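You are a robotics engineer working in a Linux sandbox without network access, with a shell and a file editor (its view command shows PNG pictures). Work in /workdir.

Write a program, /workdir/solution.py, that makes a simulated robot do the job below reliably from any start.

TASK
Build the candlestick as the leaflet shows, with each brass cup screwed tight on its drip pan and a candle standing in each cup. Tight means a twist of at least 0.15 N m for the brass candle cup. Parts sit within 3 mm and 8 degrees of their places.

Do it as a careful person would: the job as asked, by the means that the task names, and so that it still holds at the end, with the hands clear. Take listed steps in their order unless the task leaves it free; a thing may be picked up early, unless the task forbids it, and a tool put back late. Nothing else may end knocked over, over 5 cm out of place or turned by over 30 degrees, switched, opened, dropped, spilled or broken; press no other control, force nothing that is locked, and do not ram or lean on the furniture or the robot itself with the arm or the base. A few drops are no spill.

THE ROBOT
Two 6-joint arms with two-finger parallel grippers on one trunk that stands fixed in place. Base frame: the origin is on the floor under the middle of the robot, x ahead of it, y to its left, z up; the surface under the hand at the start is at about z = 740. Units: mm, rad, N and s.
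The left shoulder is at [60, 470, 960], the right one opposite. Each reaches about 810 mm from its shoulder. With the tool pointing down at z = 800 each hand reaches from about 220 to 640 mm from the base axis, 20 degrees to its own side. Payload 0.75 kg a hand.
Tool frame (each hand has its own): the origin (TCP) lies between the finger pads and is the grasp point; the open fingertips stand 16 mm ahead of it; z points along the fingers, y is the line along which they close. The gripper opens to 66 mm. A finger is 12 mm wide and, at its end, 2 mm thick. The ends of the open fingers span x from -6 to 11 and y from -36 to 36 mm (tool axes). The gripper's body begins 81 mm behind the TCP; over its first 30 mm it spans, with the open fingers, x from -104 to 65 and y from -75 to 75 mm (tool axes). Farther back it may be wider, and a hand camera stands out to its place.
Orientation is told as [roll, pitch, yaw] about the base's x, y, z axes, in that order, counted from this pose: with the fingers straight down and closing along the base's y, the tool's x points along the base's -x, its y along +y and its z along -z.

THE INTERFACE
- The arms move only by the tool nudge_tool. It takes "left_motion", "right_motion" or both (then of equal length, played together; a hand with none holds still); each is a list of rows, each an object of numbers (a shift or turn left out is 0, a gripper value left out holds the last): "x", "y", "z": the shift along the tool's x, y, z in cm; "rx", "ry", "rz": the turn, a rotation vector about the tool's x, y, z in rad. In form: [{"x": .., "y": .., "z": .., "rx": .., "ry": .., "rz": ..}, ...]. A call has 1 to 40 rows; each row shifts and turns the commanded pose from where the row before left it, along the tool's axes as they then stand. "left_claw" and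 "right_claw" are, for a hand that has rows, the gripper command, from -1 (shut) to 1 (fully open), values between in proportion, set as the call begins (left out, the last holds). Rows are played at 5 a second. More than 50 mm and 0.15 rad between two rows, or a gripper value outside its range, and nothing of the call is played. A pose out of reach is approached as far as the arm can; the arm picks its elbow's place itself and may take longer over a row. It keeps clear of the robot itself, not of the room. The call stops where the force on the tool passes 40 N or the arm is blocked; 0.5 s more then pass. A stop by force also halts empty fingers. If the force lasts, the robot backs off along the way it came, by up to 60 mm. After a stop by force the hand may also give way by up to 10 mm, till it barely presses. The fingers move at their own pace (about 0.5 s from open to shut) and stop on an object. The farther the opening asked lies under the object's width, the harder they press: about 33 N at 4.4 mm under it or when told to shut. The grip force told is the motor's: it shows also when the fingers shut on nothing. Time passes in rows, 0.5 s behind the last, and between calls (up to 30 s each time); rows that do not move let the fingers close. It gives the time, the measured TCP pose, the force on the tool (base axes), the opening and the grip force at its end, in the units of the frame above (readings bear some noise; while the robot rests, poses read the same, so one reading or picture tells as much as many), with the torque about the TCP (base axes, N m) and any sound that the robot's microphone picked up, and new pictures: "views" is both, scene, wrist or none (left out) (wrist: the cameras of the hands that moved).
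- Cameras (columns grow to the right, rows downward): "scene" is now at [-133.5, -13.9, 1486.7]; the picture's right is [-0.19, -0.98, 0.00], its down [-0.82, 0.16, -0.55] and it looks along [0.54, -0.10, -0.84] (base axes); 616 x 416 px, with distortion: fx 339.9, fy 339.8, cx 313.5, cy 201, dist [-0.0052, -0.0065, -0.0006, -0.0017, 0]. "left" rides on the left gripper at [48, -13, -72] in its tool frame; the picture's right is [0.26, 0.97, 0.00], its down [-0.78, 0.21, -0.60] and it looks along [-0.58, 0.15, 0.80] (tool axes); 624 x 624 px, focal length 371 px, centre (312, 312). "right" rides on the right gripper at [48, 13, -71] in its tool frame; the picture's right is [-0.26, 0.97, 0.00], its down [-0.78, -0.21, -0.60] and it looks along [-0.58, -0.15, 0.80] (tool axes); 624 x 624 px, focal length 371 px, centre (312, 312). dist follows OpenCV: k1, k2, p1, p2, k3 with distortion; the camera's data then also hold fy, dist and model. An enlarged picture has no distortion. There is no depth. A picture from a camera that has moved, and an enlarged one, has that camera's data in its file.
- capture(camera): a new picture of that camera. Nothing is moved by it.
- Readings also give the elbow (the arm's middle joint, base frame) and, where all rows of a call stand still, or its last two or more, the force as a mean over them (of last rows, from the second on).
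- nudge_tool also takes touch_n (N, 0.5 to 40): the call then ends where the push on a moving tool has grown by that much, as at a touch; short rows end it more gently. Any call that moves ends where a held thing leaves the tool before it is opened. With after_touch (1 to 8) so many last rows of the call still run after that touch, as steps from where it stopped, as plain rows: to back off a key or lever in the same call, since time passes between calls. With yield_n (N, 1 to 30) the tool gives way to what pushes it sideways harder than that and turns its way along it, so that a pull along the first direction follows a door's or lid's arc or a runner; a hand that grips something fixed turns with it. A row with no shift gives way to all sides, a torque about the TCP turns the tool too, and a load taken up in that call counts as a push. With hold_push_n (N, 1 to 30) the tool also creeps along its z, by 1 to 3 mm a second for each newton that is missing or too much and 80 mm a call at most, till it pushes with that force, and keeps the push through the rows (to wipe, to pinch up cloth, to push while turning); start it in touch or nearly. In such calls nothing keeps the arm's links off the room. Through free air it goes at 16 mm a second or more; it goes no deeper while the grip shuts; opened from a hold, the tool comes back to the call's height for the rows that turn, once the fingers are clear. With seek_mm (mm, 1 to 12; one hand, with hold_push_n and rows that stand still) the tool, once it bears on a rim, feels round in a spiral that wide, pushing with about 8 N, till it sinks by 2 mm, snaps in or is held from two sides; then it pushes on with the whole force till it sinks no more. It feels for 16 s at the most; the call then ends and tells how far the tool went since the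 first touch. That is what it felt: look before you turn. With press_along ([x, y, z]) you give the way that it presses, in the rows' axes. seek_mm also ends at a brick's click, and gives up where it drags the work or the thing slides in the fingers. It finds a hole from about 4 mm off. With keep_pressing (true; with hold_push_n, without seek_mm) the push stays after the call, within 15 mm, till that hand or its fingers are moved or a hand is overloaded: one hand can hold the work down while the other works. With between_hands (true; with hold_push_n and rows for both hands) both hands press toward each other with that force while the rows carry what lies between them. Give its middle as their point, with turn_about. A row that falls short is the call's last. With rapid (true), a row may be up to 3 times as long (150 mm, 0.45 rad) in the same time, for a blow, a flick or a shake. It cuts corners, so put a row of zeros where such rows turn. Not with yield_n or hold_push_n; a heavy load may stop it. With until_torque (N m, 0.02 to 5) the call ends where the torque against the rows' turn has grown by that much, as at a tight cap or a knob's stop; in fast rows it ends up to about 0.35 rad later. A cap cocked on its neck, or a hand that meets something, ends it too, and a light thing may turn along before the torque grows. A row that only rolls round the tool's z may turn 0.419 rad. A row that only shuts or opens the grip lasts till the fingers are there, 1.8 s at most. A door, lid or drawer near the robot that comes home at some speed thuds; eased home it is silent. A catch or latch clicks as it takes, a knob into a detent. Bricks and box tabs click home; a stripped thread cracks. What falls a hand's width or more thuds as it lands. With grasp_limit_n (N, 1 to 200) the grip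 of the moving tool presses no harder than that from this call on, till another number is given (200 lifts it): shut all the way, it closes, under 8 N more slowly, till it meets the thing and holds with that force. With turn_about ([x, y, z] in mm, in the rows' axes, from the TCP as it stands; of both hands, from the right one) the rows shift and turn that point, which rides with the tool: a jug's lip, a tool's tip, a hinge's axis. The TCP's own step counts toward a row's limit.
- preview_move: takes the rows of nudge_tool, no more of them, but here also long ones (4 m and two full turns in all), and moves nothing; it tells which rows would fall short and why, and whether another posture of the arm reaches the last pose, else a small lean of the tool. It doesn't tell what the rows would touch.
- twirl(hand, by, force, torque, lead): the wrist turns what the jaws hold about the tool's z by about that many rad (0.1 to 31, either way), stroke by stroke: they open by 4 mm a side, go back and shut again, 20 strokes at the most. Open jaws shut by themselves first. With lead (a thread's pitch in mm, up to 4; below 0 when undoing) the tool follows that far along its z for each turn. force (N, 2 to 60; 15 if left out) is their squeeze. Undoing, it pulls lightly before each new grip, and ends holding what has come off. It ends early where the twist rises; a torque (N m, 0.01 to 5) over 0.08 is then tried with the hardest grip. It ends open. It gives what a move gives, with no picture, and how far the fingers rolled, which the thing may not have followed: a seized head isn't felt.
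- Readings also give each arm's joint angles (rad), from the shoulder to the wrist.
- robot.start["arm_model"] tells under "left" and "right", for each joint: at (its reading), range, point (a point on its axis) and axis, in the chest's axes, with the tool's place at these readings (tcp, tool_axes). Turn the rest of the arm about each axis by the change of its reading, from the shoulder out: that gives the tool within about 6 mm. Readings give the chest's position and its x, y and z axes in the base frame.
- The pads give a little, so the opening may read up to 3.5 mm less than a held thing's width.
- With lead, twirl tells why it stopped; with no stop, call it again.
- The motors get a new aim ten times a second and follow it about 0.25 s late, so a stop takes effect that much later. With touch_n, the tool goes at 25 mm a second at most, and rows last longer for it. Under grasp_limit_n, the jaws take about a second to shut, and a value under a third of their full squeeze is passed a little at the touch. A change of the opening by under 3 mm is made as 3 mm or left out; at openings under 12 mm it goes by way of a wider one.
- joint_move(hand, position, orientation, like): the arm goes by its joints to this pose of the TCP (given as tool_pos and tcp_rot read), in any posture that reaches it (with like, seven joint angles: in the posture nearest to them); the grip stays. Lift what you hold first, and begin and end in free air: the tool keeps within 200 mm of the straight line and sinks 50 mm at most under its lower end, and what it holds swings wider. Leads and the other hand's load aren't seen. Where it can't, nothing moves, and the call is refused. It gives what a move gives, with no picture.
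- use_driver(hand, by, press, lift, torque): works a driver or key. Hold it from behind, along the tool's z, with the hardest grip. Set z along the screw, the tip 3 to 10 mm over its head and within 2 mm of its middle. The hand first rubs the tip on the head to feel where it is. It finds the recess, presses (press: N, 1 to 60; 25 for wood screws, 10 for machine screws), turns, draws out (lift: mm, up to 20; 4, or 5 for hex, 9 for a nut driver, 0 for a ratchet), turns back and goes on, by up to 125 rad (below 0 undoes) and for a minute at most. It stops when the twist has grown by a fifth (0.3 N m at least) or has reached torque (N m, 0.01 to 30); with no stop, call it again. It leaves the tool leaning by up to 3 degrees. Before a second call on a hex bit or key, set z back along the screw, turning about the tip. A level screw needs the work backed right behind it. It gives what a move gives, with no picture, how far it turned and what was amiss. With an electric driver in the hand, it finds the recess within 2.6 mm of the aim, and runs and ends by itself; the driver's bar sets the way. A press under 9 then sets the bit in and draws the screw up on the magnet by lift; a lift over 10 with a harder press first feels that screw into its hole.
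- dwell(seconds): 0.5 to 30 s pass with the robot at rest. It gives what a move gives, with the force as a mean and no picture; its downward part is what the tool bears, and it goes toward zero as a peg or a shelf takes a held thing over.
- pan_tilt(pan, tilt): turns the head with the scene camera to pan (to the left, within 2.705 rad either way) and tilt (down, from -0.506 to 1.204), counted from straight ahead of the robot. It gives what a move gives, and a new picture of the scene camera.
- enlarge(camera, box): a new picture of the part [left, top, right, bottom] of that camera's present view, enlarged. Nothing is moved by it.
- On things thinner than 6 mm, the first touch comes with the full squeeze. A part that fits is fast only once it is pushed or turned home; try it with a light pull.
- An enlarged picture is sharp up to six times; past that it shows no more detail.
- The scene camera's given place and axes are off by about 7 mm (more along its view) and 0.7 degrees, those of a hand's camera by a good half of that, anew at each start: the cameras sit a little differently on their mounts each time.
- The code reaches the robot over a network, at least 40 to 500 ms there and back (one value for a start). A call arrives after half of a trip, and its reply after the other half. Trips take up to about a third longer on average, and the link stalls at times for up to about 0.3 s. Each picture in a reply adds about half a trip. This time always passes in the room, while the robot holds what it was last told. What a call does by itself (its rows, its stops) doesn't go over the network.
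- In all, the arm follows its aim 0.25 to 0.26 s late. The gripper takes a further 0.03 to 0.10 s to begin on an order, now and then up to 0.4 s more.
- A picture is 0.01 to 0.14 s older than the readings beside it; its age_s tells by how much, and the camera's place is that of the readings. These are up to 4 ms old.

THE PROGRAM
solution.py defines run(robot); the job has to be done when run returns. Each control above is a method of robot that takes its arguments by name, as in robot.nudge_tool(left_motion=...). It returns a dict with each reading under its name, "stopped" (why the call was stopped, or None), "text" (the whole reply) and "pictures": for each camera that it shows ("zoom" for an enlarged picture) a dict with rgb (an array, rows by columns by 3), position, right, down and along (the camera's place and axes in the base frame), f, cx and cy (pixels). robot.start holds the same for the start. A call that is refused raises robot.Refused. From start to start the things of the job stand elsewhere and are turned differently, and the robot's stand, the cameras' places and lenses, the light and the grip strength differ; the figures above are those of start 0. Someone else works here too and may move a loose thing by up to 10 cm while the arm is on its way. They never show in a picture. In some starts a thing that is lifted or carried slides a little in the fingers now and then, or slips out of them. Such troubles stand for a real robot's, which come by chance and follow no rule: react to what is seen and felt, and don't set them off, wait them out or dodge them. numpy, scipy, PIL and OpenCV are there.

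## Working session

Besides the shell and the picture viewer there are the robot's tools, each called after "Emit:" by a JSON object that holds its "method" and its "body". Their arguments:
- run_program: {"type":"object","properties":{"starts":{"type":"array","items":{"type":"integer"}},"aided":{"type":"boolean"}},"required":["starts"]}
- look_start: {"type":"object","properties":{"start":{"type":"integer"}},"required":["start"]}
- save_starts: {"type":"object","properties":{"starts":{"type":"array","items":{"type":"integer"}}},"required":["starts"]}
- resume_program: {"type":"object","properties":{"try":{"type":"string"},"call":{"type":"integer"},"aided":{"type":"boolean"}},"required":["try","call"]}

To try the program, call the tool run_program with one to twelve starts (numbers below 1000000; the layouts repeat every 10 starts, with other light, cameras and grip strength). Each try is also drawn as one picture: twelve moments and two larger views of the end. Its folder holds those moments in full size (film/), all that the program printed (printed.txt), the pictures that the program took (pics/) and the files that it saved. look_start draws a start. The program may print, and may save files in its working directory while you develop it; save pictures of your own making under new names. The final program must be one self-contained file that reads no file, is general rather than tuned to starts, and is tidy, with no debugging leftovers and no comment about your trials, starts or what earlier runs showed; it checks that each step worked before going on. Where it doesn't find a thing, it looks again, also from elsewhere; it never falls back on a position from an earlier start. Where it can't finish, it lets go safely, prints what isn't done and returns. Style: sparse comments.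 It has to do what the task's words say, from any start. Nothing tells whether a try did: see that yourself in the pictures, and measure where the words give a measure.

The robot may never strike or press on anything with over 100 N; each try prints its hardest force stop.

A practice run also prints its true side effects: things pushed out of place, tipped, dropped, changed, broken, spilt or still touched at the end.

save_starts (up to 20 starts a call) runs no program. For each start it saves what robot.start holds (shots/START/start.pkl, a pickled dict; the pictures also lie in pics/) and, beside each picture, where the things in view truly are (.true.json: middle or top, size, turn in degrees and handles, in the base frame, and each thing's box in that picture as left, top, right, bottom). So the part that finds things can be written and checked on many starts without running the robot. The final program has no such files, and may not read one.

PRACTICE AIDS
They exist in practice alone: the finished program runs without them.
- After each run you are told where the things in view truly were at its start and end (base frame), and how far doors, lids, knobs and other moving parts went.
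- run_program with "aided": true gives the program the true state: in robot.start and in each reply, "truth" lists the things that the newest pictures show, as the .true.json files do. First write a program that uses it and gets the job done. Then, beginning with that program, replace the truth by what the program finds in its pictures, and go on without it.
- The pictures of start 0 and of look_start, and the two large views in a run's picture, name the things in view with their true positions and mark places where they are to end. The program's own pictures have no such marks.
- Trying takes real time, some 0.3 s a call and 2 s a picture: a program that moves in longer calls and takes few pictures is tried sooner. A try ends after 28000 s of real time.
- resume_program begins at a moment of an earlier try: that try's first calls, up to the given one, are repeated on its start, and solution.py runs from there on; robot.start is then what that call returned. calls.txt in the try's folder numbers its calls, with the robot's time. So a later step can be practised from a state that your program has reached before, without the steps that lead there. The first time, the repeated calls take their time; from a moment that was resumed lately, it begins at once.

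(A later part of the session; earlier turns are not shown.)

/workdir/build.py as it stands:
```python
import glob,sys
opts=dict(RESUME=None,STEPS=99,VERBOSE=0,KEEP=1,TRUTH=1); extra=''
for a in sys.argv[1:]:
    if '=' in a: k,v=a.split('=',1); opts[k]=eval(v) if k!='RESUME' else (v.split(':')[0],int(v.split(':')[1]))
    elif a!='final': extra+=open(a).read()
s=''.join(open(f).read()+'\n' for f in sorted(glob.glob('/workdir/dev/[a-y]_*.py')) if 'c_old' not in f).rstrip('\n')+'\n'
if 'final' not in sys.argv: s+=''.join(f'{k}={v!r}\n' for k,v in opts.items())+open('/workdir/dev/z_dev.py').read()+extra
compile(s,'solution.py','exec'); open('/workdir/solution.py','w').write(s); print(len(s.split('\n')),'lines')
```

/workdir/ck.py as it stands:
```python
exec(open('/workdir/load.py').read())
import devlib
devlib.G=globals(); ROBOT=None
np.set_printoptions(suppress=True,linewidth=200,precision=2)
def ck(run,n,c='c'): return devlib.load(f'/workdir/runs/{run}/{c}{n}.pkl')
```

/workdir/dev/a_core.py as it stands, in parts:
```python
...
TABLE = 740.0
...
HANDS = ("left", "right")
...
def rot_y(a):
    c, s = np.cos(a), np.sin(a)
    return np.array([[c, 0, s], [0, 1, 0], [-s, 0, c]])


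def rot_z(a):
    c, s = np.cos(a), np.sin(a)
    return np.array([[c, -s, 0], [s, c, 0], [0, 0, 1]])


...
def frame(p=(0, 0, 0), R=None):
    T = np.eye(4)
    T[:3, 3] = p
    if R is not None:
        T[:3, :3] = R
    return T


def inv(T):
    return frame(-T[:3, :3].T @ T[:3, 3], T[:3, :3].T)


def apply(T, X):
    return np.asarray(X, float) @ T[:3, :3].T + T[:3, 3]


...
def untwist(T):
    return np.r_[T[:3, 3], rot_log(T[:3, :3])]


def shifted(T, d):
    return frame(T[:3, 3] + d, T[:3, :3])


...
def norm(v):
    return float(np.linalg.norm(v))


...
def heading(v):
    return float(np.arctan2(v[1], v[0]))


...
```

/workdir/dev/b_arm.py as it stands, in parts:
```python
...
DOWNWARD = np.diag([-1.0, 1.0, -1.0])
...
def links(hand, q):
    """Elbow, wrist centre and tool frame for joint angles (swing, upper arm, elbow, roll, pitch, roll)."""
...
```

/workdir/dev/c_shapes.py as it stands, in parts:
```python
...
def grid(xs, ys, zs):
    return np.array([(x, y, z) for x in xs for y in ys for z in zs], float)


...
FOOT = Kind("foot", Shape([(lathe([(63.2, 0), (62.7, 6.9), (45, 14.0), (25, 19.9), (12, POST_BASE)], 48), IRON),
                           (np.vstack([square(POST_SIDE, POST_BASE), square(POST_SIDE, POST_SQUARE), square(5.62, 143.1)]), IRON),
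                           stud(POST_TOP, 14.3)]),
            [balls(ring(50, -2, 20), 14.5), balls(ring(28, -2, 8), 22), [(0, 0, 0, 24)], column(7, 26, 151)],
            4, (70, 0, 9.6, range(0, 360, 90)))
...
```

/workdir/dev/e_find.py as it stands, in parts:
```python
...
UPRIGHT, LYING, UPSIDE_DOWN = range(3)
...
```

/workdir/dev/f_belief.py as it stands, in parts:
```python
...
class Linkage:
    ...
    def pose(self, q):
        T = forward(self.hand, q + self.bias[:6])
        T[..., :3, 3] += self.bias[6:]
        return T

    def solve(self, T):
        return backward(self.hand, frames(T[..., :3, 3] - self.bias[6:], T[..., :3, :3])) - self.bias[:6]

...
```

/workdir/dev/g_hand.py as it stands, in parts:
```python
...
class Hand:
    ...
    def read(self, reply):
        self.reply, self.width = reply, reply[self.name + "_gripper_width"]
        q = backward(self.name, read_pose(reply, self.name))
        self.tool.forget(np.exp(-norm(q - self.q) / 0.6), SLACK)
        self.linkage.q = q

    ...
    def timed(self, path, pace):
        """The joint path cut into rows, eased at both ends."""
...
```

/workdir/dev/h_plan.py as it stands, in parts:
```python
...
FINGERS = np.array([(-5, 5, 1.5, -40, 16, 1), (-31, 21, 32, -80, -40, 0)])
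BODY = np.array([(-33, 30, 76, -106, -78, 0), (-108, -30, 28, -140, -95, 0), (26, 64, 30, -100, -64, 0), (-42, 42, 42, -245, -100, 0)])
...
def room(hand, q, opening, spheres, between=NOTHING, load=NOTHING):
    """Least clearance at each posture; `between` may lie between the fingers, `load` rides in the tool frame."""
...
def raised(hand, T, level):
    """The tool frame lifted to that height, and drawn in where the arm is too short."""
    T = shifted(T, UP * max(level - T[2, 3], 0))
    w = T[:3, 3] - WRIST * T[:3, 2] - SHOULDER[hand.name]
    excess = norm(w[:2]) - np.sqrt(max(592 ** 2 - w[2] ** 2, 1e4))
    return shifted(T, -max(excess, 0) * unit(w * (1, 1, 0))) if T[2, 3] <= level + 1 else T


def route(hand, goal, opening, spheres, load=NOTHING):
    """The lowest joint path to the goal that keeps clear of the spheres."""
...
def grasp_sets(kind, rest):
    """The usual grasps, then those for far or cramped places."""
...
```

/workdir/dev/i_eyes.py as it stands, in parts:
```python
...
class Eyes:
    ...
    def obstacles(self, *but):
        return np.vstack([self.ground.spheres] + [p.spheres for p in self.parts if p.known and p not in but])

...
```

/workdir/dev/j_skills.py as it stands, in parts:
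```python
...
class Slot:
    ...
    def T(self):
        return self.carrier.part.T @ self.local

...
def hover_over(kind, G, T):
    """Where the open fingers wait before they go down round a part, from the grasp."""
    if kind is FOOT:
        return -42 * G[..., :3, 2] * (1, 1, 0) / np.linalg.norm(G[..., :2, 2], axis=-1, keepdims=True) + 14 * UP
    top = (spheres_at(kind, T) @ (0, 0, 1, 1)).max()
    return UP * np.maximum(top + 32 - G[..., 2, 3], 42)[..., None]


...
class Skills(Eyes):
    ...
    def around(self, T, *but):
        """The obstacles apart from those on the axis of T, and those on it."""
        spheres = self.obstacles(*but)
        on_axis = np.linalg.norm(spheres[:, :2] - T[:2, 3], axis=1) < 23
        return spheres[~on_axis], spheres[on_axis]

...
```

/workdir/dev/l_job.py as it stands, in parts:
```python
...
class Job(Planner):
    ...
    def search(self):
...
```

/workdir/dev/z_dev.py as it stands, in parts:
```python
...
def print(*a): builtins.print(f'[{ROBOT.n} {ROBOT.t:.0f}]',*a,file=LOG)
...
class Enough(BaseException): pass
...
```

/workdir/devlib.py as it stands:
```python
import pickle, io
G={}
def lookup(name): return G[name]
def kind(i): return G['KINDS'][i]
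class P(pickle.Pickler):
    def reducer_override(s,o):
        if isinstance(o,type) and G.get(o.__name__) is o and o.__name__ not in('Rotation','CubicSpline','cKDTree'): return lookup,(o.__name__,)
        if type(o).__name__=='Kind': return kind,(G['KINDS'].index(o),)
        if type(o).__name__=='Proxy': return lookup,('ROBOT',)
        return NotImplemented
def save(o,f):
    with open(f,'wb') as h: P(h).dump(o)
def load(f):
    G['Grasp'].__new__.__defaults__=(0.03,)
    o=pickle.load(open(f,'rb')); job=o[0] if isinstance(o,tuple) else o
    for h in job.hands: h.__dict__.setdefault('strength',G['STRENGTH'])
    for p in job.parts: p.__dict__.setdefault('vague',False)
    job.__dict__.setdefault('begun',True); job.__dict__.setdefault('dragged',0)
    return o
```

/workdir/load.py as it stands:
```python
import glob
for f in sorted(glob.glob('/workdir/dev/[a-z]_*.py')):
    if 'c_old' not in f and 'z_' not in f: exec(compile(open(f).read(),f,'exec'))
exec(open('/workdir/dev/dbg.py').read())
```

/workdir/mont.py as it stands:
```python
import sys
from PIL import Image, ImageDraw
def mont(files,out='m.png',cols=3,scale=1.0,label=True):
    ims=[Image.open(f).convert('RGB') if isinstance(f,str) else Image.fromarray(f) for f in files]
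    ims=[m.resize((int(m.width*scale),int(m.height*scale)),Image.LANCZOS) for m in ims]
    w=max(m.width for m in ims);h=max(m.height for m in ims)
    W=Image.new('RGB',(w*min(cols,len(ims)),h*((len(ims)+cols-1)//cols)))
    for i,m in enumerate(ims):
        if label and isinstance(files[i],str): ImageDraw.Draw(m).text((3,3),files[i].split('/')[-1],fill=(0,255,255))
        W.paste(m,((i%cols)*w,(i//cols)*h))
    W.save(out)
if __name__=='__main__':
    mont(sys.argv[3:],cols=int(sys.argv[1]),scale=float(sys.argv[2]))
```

```bash
cd /workdir; ls runs/031_start22/c2[34]*; grep -a -E "^\[(23[3-9]|24[0-2]) " runs/031_start22/log.txt | cut -c1-200 | grep -v STEP; cat > x5.py <<'E'
exec(open('ck.py').read())
j=ck('031_start22',240); h=j.hands[0]
print('T',h.T[:3,3],h.T[:3,2],'foot',j.foot.T[:3,3],np.degrees(heading(j.foot.T[:3,0])),h.width)
below=j.around(h.T,None)[1]; print('below',below)
lift=(below@(0,0,1,1)).max(initial=TABLE+20)+15-(h.T[2,3]-16); print(lift)
R=raised(h,h.T,h.T[2,3]+lift); print(R[:3,3])
M=np.loadtxt('runs/031_start22/moves.txt')
for i,r in enumerate(M):
    q0,q,u,g=r[15:39].reshape(4,6)
    if r[0]==0 and norm(h.pose(q)[:2,3]-(489,86))<90: print(i,h.pose(q0)[:3,3],h.pose(q)[:3,3],h.pose(g)[:3,3],q)
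E
python3 x5.py
```

```text
runs/031_start22/c233.pkl
runs/031_start22/c240.pkl
runs/031_start22/c242.pkl
runs/031_start22/c243.pkl
runs/031_start22/c244.pkl
[233 540]   look l cup0.91/134 d[ 0.1 -0.3  0.2] r[ 0. -0.  0.] e[ 2.3 -1.2  0.2] foo1.00! cup0.85 cup1.00 pan0.00! cup0.86 pan0.95 pan0.93
[233 540] PICK left foot rest 0 [489.6  85.8 818.7] open 35.6 tilt 20 q [-0.8 -0.7  1.1  0.2  0.8 -0.6]
[234 545]   look l foo0.75/131 d[ 0.1 -0.2 -0.1] r[0.1 0.  0.3] e[ 0.6 -1.2 -0.3]y-14 cup0.80 can0.92 can1.00 rac0.00! can1.00 pan0.78
[238 552]   sink True -0.4,-0.3,5.4 1.5,0.2,3.4 1.0,-2.1,2.6 0.1,0.6,-2.3 Fz 1.9
[239 553]   grip 0 -> 11.8 33.3
[240 555]   grip 35.6 -> 35.7 0.0
[240 555] Trying again: the fingers did not shut on the foot.
[240 555] RECOVER left None
[241 558] PICK left foot rest 0 [489.6  85.8 818.7] open 35.6 tilt 20 q [-0.8 -0.6  1.1  0.2  0.9 -0.6]
[242 560]   TEXT nudge_tool stopped in row 6 (left hand): the force on the tool passed its limit at 40 N (the readings are from after the stop); the commanded pose is now the measured one
[242 560] Trying again: the left hand was stopped: stopped in row 6 (left hand): the force on the tool passed its limit at 40 N (the readings are from after the stop); the commanded pose is now the me
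[242 560] RECOVER left None
[242 560] PICK left foot rest 0 [489.6  85.8 818.7] open 35.6 tilt 20 q [-0.6 -0.5  0.8 -0.4  1.2  1.4]
T [489.54  86.11 827.6 ] [ 0.32 -0.09 -0.94] foot [489.62  85.85 739.99] -17.235498243099162 35.7
below [[489.62  85.85 739.99  24.  ]
 [489.62  85.83 765.99   7.  ]
 [489.62  85.82 772.94   7.  ]
 [489.62  85.81 779.88   7.  ]
 [489.62  85.81 786.83   7.  ]
 [489.62  85.8  793.77   7.  ]
 [489.62  85.79 800.72   7.  ]
 [489.62  85.79 807.66   7.  ]
 [489.62  85.78 814.61   7.  ]
 [489.62  85.77 821.55   7.  ]
 [489.62  85.77 828.49   7.  ]
 [489.62  85.76 835.44   7.  ]
 [489.62  85.75 842.38   7.  ]
 [489.62  85.75 849.33   7.  ]
 [489.62  85.74 856.27   7.  ]
 [489.62  85.73 863.22   7.  ]
 [489.61  85.72 870.16   7.  ]
 [489.61  85.72 877.11   7.  ]
 [489.61  85.71 884.05   7.  ]
 [489.61  85.7  890.99   7.  ]]
101.39703858554572
[489.54  86.11 928.99]
96 [432.33 230.52 811.15] [448.12  99.65 845.05] [449.33  98.5  844.18] [-0.8  -0.79  1.29  0.19  0.8  -0.66]
97 [448.12  99.65 845.05] [489.22  85.44 835.38] [489.63  85.7  838.97] [-0.77 -0.65  1.07  0.18  0.87 -0.59]
98 [489.54  86.11 827.6 ] [489.9   86.32 931.97] [489.54  86.11 928.99] [-0.77 -0.75  0.91  0.14  1.13 -0.53]
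99 [438.27  85.62 897.95] [512.64 136.46 843.02] [502.15 125.88 844.01] [-0.51 -0.58  0.9  -0.38  1.18  1.44]
100 [512.64 136.46 843.02] [425.05 109.41 843.43] [425.63 107.79 843.9 ] [-0.7  -0.86  1.41 -0.28  0.74  0.7 ]
102 [397.31  70.1  810.77] [439.7   69.47 809.48] [439.07  69.08 809.11] [-0.98 -0.66  1.27  0.76  0.81 -1.59]
170 [521.58 361.67 788.66] [476.87  77.87 865.12] [475.72  75.78 869.38] [-0.74 -0.45  0.54 -0.03  1.5  -1.29]
171 [476.87  77.87 865.12] [447.75  58.62 872.18] [447.16  58.4  868.95] [-0.79 -0.51  0.64 -0.04  1.45 -1.33]
172 [447.75  58.62 872.18] [446.86  58.9  856.37] [447.14  58.42 859.92] [-0.79 -0.5   0.66 -0.04  1.42 -1.33]
173 [447.75  58.5  833.07] [447.75  57.9  855.68] [447.74  58.51 855.07] [-0.79 -0.49  0.64 -0.04  1.43 -1.33]
174 [447.75  57.9  855.68] [450.72  61.95 861.86] [447.8   58.49 863.11] [-0.79 -0.5   0.64 -0.01  1.44 -1.33]
214 [488.14 282.48 799.34] [437.85  89.72 875.84] [437.37  87.44 879.75] [-0.77 -0.67  0.91 -0.02  1.34 -2.67]
215 [437.85  89.72 875.84] [448.81  57.43 878.47] [447.38  55.74 878.77] [-0.8  -0.53  0.65 -0.02  1.46 -2.71]
216 [448.81  57.43 878.47] [447.68  56.41 867.91] [447.35  55.75 869.83] [-0.8  -0.52  0.66 -0.03  1.43 -2.7 ]
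217 [446.61  56.81 847.99] [448.96  53.33 863.88] [447.    55.7  857.85] [-0.8  -0.51  0.67 -0.03  1.41 -2.68]
218 [445.83  56.43 845.65] [444.35  59.06 850.31] [446.57  56.59 855.48] [-0.8  -0.5   0.68 -0.03  1.42 -2.67]
219 [447.71  63.69 846.81] [446.46  65.18 873.93] [447.7   63.7  868.81] [-0.8  -0.52  0.64 -0.03  1.47  1.32]
220 [446.46  65.18 873.93] [447.61  63.68 889.04] [447.64  63.77 888.96] [-0.8  -0.52  0.6  -0.03  1.52  1.29]
```

```bash
cd /workdir; cat > x5.py <<'E'
exec(open('ck.py').read())
j=ck('031_start22',240); h=j.hands[0]
M=np.loadtxt('runs/031_start22/moves.txt')
h.linkage.q=M[98,21:27]
gs=grasp_sets(FOOT,UPRIGHT)[0]; G=j.foot.T@gs.G; q=h.solve(G); i=np.abs(q-[-0.8,-0.6,1.1,0.2,0.9,-0.6]).sum(1).argmin(); print(q[i],gs.table[i])
goal=shifted(G[i],hover_over(FOOT,G[i],j.foot.T))
path=route(h,goal,35.7,j.obstacles())
gaps=room(h,path,35.7,j.obstacles())
for p,g in zip(path,gaps): print(h.pose(p)[:3,3],g.round(1))
for q in h.timed(path,1.0): print('row',h.pose(q)[:3,3])
E
python3 x5.py
```

```text
[-0.77 -0.65  1.08  0.18  0.85 -0.6 ] [  0. -20.  90.]
[489.9   86.32 931.97] 17.0
[489.9   86.32 940.  ] 25.0
[489.9   86.32 940.  ] 25.0
[485.08  87.37 940.24] 25.7
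[480.2   88.55 940.41] 26.9
[475.24  89.84 940.51] 28.7
[470.21  91.26 940.55] 30.5
[465.12  92.79 940.52] 32.3
[459.96  94.44 940.41] 34.5
[454.75  96.21 940.24] 37.2
[449.47  98.1  940.  ] 40.4
[449.47  98.1  940.  ] 40.4
[449.47  98.1  929.33] 32.7
[449.47  98.1  918.67] 26.6
[449.47  98.1  908.  ] 23.2
[449.47  98.1  897.33] 22.8
[449.47  98.1  886.66] 22.9
[449.47  98.1  876.  ] 22.8
[449.47  98.1  865.33] 22.9
[449.47  98.1  854.66] 22.1
[449.47  98.1  843.99] 19.6
row [478.97  88.86 940.44]
row [451.01  97.54 940.08]
row [449.49  98.09 899.55]
row [449.49  98.09 856.82]
row [449.47  98.1  843.99]
```

```bash
cd /workdir; grep -a -E "^\[(79[0-9]|80[0-9]|81[0-9]) " runs/031_start21/log.txt | grep -v "STEP\|grip\|sink" | sed -E 's/ +/ /g' | cut -c1-250; python3 mont.py 2 0.8 runs/031_start21/o803.jpg
```

```text
[790 1552] look r cup0.95/114 d[0.6 0.4 0.7] r[ 0. -0.2 0.1] lon0.73!/8 d[-0.7 0.2 -0.1] r[-0. -0. 0.] e[-6.8 -2.6 -0.6]y-0t1 pan0.65
[792 1555] look r cup1.00/129 d[0.2 0.1 0.3] r[-0. -0. -0.1] lon0.97/38 d[0.2 0.1 0.5] r[0. 0.1 0. ] e[-6.7 -2.6 -0.4]y-0t1 pan0.97
[800 1569] roll 5.39 -> 2.69 M 0.03 
[800 1569] look r cup0.90/114 d[0. 0.1 0.1] r[-0. -0. 0.] sho0.00! lon0.97 foo0.78 pan0.81 can0.00! can0.00!
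[800 1569] height 9.7 lateral [1.3 0.1]
[801 1573] roll -5.39 -> -2.68 M -0.01 
[803 1576] look r cup0.95/120 d[0. 0. 0.1] r[ 0. -0. 0.] lon0.55!/6 d[-0. 0. -0.] r[ 0. 0. -0.] e[-6.6 -3. 0.7]y-1t1 pan0.36!
[803 1576] Trying again: the candlestick is not where it was.
[803 1576] RECOVER right cup
[805 1579] DOWN [ 271. -160. 740.] rest 0
[806 1585] look r cup0.78/101 d[-0. 0. -0.] r[-0. 0. -0.] can0.96 lon1.00 can0.89 pan0.00! foo0.97 bal1.00! cup0.00!
[815 1598] look r cup0.84/135 d[0.5 0.2 0.2] r[ 0. 0. -0.] can0.96 lon0.96 can0.92 pan0.81 sho0.86! foo0.91 spa0.94
```

View /workdir/m.png

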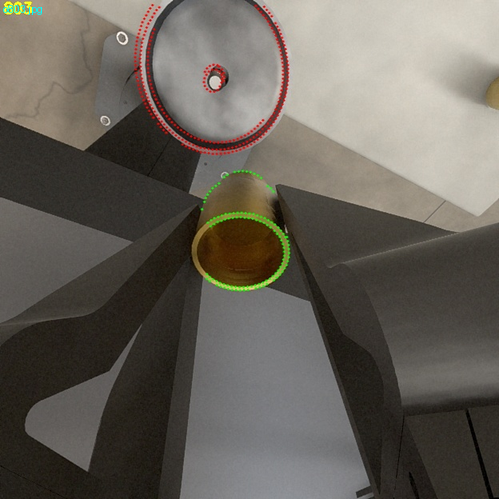

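```bash
cd /workdir; cat > x5.py <<'E'
exec(open('ck.py').read())
import glob
np.set_printoptions(precision=0)
for d in sorted(glob.glob('runs/027_*')+glob.glob('runs/031_*')):
    M=np.loadtxt(d+'/moves.txt'); out=[]
    for i,r in enumerate(M):
        h=HANDS[int(r[0])]; q0,q,u,g=r[15:39].reshape(4,6)
        w=links(h,u)[1]; gp=max(w[0]-160,w[2]-845)
        if gp<105: out.append((int(gp),i,w.round().astype(int).tolist()))
    print(d[5:],len(out),sorted(out)[:3])
E
python3 x5.py | cut -c1-200
```

```text
027_start10 3 [(75, 131, [236, 196, 903]), (89, 130, [234, 195, 935]), (89, 132, [235, 197, 935])]
027_start11 1 [(104, 38, [265, -49, 949])]
027_start12 6 [(61, 45, [222, 162, 900]), (68, 78, [228, 40, 905]), (68, 79, [229, 40, 891])]
027_start13 7 [(78, 27, [239, 79, 918]), (82, 28, [242, 80, 912]), (87, 55, [248, -41, 905])]
027_start14 4 [(93, 32, [247, -5, 939]), (99, 33, [260, 6, 925]), (100, 35, [261, 4, 946])]
027_start15 4 [(89, 47, [249, 202, 917]), (90, 48, [251, 204, 898]), (99, 49, [249, 207, 945])]
027_start16 2 [(73, 50, [233, 293, 917]), (90, 49, [236, 293, 936])]
027_start17 6 [(43, 44, [203, -75, 886]), (65, 53, [225, 14, 901]), (71, 43, [200, -77, 916])]
027_start18 13 [(74, 34, [235, -104, 907]), (76, 80, [237, -55, 907]), (77, 57, [238, -55, 907])]
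027_start19 1 [(85, 26, [222, -134, 930])]
031_start20 3 [(81, 50, [242, -10, 907]), (82, 51, [242, -8, 888]), (97, 52, [242, -9, 943])]
031_start21 3 [(80, 77, [241, -2, 897]), (81, 76, [242, 0, 915]), (104, 105, [265, -81, 929])]
031_start22 3 [(60, 44, [220, 169, 902]), (73, 43, [221, 169, 919]), (101, 45, [220, 170, 947])]
031_start23 5 [(65, 34, [226, -40, 907]), (81, 33, [224, -39, 927]), (86, 44, [247, -64, 913])]
031_start24 5 [(79, 95, [239, 210, 918]), (92, 94, [240, 202, 938]), (98, 45, [258, 5, 906])]
031_start25 5 [(67, 79, [228, 230, 899]), (74, 78, [230, 228, 919]), (86, 90, [247, -159, 920])]
031_start26 5 [(77, 46, [213, 66, 922]), (80, 27, [241, 286, 901]), (84, 26, [244, 278, 918])]
031_start27 7 [(39, 44, [193, -76, 884]), (60, 53, [221, 4, 904]), (71, 43, [195, -78, 917])]
031_start28 10 [(77, 35, [237, -104, 908]), (80, 61, [240, -36, 907]), (81, 73, [241, -36, 904])]
031_start29 9 [(14, 108, [175, -518, 588]), (39, 20, [128, 41, 884]), (45, 19, [119, 36, 890])]
```

```bash
cd /workdir; cat > x_pv.py <<'E'

def main(job):
    import re
    h=job.hands[1]
    def row(A,B):
        d=untwist(inv(A)@B)*[.1,.1,.1,1,1,1]; return dict(zip(("x","y","z","rx","ry","rz"),map(float,d)))
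    def gaps(T):
        boxes=np.vstack([FINGERS+(0,0,22,0,0,0),BODY]); out=[]
        for b in boxes[1:]:
            X=apply(T,grid(b[:2],(-b[2],b[2]),b[3:5])); out.append(int(np.maximum(X[:,0]-160,X[:,2]-845).min()))
        w=T[:3,3]-200*T[:3,2]; return out,w.round()
    for lean,spin,xs in ((1.0,0,(270,300,330,360)),(0.6,np.pi,(280,310,340)),(0.0,np.pi/2,(215,235)),(0.0,0,(215,235)),(0.0,np.pi,(245,265))):
        for x in xs:
            R=rot_z(0.3)@rot_y(-lean)@DOWNWARD@rot_z(spin)
            Ts=[frame((x,-60,z),R) for z in range(900,745,-6)]
            rows=[row(a,b) for a,b in zip([h.command]+Ts,Ts)]
            t=h.robot.r.preview_move(right_motion=rows)['text']
            m=re.search(r'row (\d+): ([^;]*);',t)
            k=int(m.group(1))-1 if m else -1
            print(lean,round(spin,1),x,m and m.group(2),'z',Ts[k][2,3],*gaps(Ts[k]))
    print(t[:400])
    raise Enough()
E
python3 build.py RESUME=031_start29:34 STEPS=2 x_pv.py
```

```text
2655 lines
```

Emit:
{"method": "resume_program", "body": {"try": "031_start29", "call": 34}}

```text
start 29: the program ran to its end; ended at 121 s after 13 calls; force stops 0; side effects: none; picture: runs/034_start29/film.png
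truly, at the start (base frame, mm): candlestick foot middle [481.0, -106.0, 819.0], turned -93.0 degrees; iron ball middle [606.0, -159.0, 760.0], turned 160.0 degrees; long candle arm middle [269.0, -146.0, 769.0], turned -90.0 degrees; brass spacer middle [469.0, -278.0, 757.0], turned 170.0 degrees; short candle arm middle [690.0, 244.0, 767.0], turned -106.0 degrees; drip pan middle [413.0, 43.0, 745.0], turned 8.0 degrees; beeswax candle middle [631.0, 25.0, 779.0], turned -37.0 degrees; drip pan middle [308.0, 240.0, 745.0], turned 17.0 degrees; beeswax candle middle [283.0, -451.0, 779.0], turned -32.0 degrees; drip pan middle [536.0, 11.0, 745.0], turned -94.0 degrees; beeswax candle middle [672.0, -472.0, 779.0], turned -22.0 degrees; drip pan middle [471.0, 190.0, 745.0], turned 69.0 degrees; beeswax candle middle [655.0, -343.0, 779.0], turned 175.0 degrees; drip pan middle [570.0, 164.0, 745.0], turned 13.0 degrees; beeswax candle middle [516.0, -359.0, 779.0], turned 78.0 degrees; brass candle cup middle [348.0, -104.0, 753.0], turned -71.0 degrees
truly, at the end (base frame, mm): candlestick foot middle [463.0, -72.0, 819.0], turned -94.0 degrees; iron ball middle [606.0, -159.0, 760.0], turned 160.0 degrees; long candle arm middle [269.0, -146.0, 769.0], turned -90.0 degrees; brass spacer middle [364.0, -248.0, 757.0], turned 44.0 degrees; short candle arm middle [690.0, 244.0, 767.0], turned -106.0 degrees; drip pan middle [413.0, 43.0, 745.0], turned 8.0 degrees; beeswax candle middle [631.0, 25.0, 779.0], turned -37.0 degrees; drip pan middle [308.0, 240.0, 745.0], turned 17.0 degrees; beeswax candle middle [283.0, -451.0, 779.0], turned -32.0 degrees; drip pan middle [536.0, 11.0, 745.0], turned -94.0 degrees; beeswax candle middle [672.0, -472.0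, 779.0], turned -22.0 degrees; drip pan middle [471.0, 190.0, 745.0], turned 69.0 degrees; beeswax candle middle [655.0, -343.0, 779.0], turned 175.0 degrees; drip pan middle [570.0, 164.0, 745.0], turned 13.0 degrees; beeswax candle middle [516.0, -359.0, 779.0], turned 78.0 degrees; brass candle cup middle [348.0, -104.0, 753.0], turned -71.0 degrees
calls 34 cpu 1 undone 20
```

```bash
cd /workdir; cut -c1-330 runs/034_start29/log.txt | head -40
```

```text
[34 119] 1.0 0 270 the arm can't take that pose from this posture z 900.0 [58, 71, 131, 35, 73] [ 109. -110. 1008.]
[34 119] 1.0 0 300 the arm can't take that pose from this posture z 900.0 [80, 71, 131, 46, 73] [ 139. -110. 1008.]
[34 119] 1.0 0 330 the arm can't take that pose from this posture z 900.0 [80, 71, 131, 55, 73] [ 169. -110. 1008.]
[34 119] 1.0 0 360 the arm can't take that pose from this posture z 900.0 [108, 87, 131, 77, 85] [ 199. -110. 1008.]
[34 119] 0.6 3.1 280 the arm would meet the robot's body z 810.0 [36, 29, -17, 77, 23] [172. -93. 975.]
[34 119] 0.6 3.1 310 the arm would meet the robot's body z 810.0 [66, 44, 5, 107, 50] [202. -93. 975.]
[34 119] 0.6 3.1 340 None z 750.0 [96, 74, 11, 137, 80] [232. -93. 915.]
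[34 119] 0.0 1.6 215 joint 6 at its end (1 is at the shoulder) z 900.0 [95, 133, 150, 119, 155] [ 215.  -60. 1100.]
[34 119] 0.0 1.6 235 joint 6 at its end (1 is at the shoulder) z 900.0 [95, 133, 150, 119, 155] [ 235.  -60. 1100.]
[34 119] 0.0 0 215 the arm would meet the robot's body z 756.0 [18, 3, 75, -15, 11] [215. -60. 956.]
[34 119] 0.0 0 235 the arm would meet the robot's body z 750.0 [38, 23, 95, 4, 22] [235. -60. 950.]
[34 119] 0.0 3.1 245 None z 750.0 [39, 31, 0, 100, 32] [245. -60. 950.]
[34 119] 0.0 3.1 265 None z 750.0 [59, 51, 0, 120, 52] [265. -60. 950.]
[34 119] every row is in reach
```

```bash
cd /workdir; ls; wc -l dev/*.py; cat build.py; cat edit1.py | head -20
```

```text
D.pkl
G.pkl
G2.pkl
G3.pkl
__pycache__
a.png
a.txt
b.png
b.txt
build.py
by.py
cf.py
ck.py
d8.py
det
dev
dev_bak1
dev_bak2
dev_bak3
dev_bak4
dev_bak5
devlib.py
e1.py
e2.py
edit1.py
edit2.py
edit3.py
edit4.py
edit5.py
eg.py
fc.py
fd.py
fp.py
fy.py
gm.py
gm2.py
gv.py
gv2.py
k1.py
k2.py
lag.py
lf.py
lf2.py
lg.sh
load.py
m.png
m2.png
mk.sh
mock.py
mock_a.png
mock_a.txt
mock_b.png
mock_b.txt
mont.py
ms.py
mv.py
pa.txt
pb.txt
pics
pt.py
pt2.py
rack.py
reh.py
runs
scr.py
shots
show.py
solution.py
sq.py
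st.py
st2.py
start0
stp.py
sub.py
t1.py
t2.py
t3.py
t4.py
t5.py
t6.py
t7.py
t8.py
t9.py
ta.py
ta2.py
ta3.py
ta4.py
td.py
tm.py
tm2.py
tm3.py
tp.py
why.py
why2.py
x1.py
x2.py
x3.py
x4.py
x5.py
x6.py
x_jm.py
x_play.py
x_pv.py
yw.py
    93 dev/a_core.py
    71 dev/b_arm.py
    52 dev/base0.py
    54 dev/c_old.py
   134 dev/c_shapes.py
   243 dev/d_edges.py
    13 dev/dbg.py
   235 dev/e_find.py
   140 dev/f_belief.py
   183 dev/g_hand.py
   195 dev/h_plan.py
   208 dev/i_eyes.py
   417 dev/j_skills.py
   330 dev/k_plan.py
   237 dev/l_job.py
   130 dev/z_dev.py
  2735 total
import glob,sys
opts=dict(RESUME=None,STEPS=99,VERBOSE=0,KEEP=1,TRUTH=1); extra=''
for a in sys.argv[1:]:
    if '=' in a: k,v=a.split('=',1); opts[k]=eval(v) if k!='RESUME' else (v.split(':')[0],int(v.split(':')[1]))
    elif a!='final': extra+=open(a).read()
s=''.join(open(f).read()+'\n' for f in sorted(glob.glob('/workdir/dev/[a-y]_*.py')) if 'c_old' not in f).rstrip('\n')+'\n'
if 'final' not in sys.argv: s+=''.join(f'{k}={v!r}\n' for k,v in opts.items())+open('/workdir/dev/z_dev.py').read()+extra
compile(s,'solution.py','exec'); open('/workdir/solution.py','w').write(s); print(len(s.split('\n')),'lines')
import re
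def sub(f,a,b,n=1):
    p='/workdir/dev/'+f; s=open(p).read(); assert s.count(a)>=1,(f,a); assert n!=1 or s.count(a)==1,(f,a,s.count(a)); open(p,'w').write(s.replace(a,b))
sub('a_core.py',"from scipy.spatial import cKDTree","from scipy.optimize import least_squares\nfrom scipy.spatial import cKDTree")
# float side, bounded IK
sub('g_hand.py',"np.zeros(6, int), np.zeros(6), 66.0","np.zeros(6), np.zeros(6), 66.0")
sub('g_hand.py',"        return leads[side, np.arange(6)] + self.trim","        return leads[0] + side * (leads[1] - leads[0]) + self.trim")
sub('g_hand.py','''    def lead(self, q, side):''','''    def posture(self, T, near=None):
        """Joint angles for the tool frame; at the joints' limits the tool leans rather than miss its place."""
        q = self.solve(T)
        if leeway(q) > -0.09 and (near is None or np.abs(q - near).max() < 0.5):
            return q
        near = np.clip(q, LOWEST, HIGHEST) if near is None else near
        miss = lambda u: np.r_[untwist(inv(T) @ self.pose(u)) * (1, 1, 1, 60, 60, 60), 6 * (u - near)]
        return least_squares(miss, near, bounds=(np.minimum(LOWEST - 0.09, near - 1e-6), np.maximum(HIGHEST + 0.09, near + 1e-6))).x

    def lead(self, q, side):''')
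sub('g_hand.py','''    def line(self, A, B):
        """Joint path of a straight move of the tool."""
        count = int(max(norm(B[:3, 3] - A[:3, 3]) / 12, norm(rot_log(A[:3, :3].T @ B[:3, :3])) / 0.08)) + 1
```

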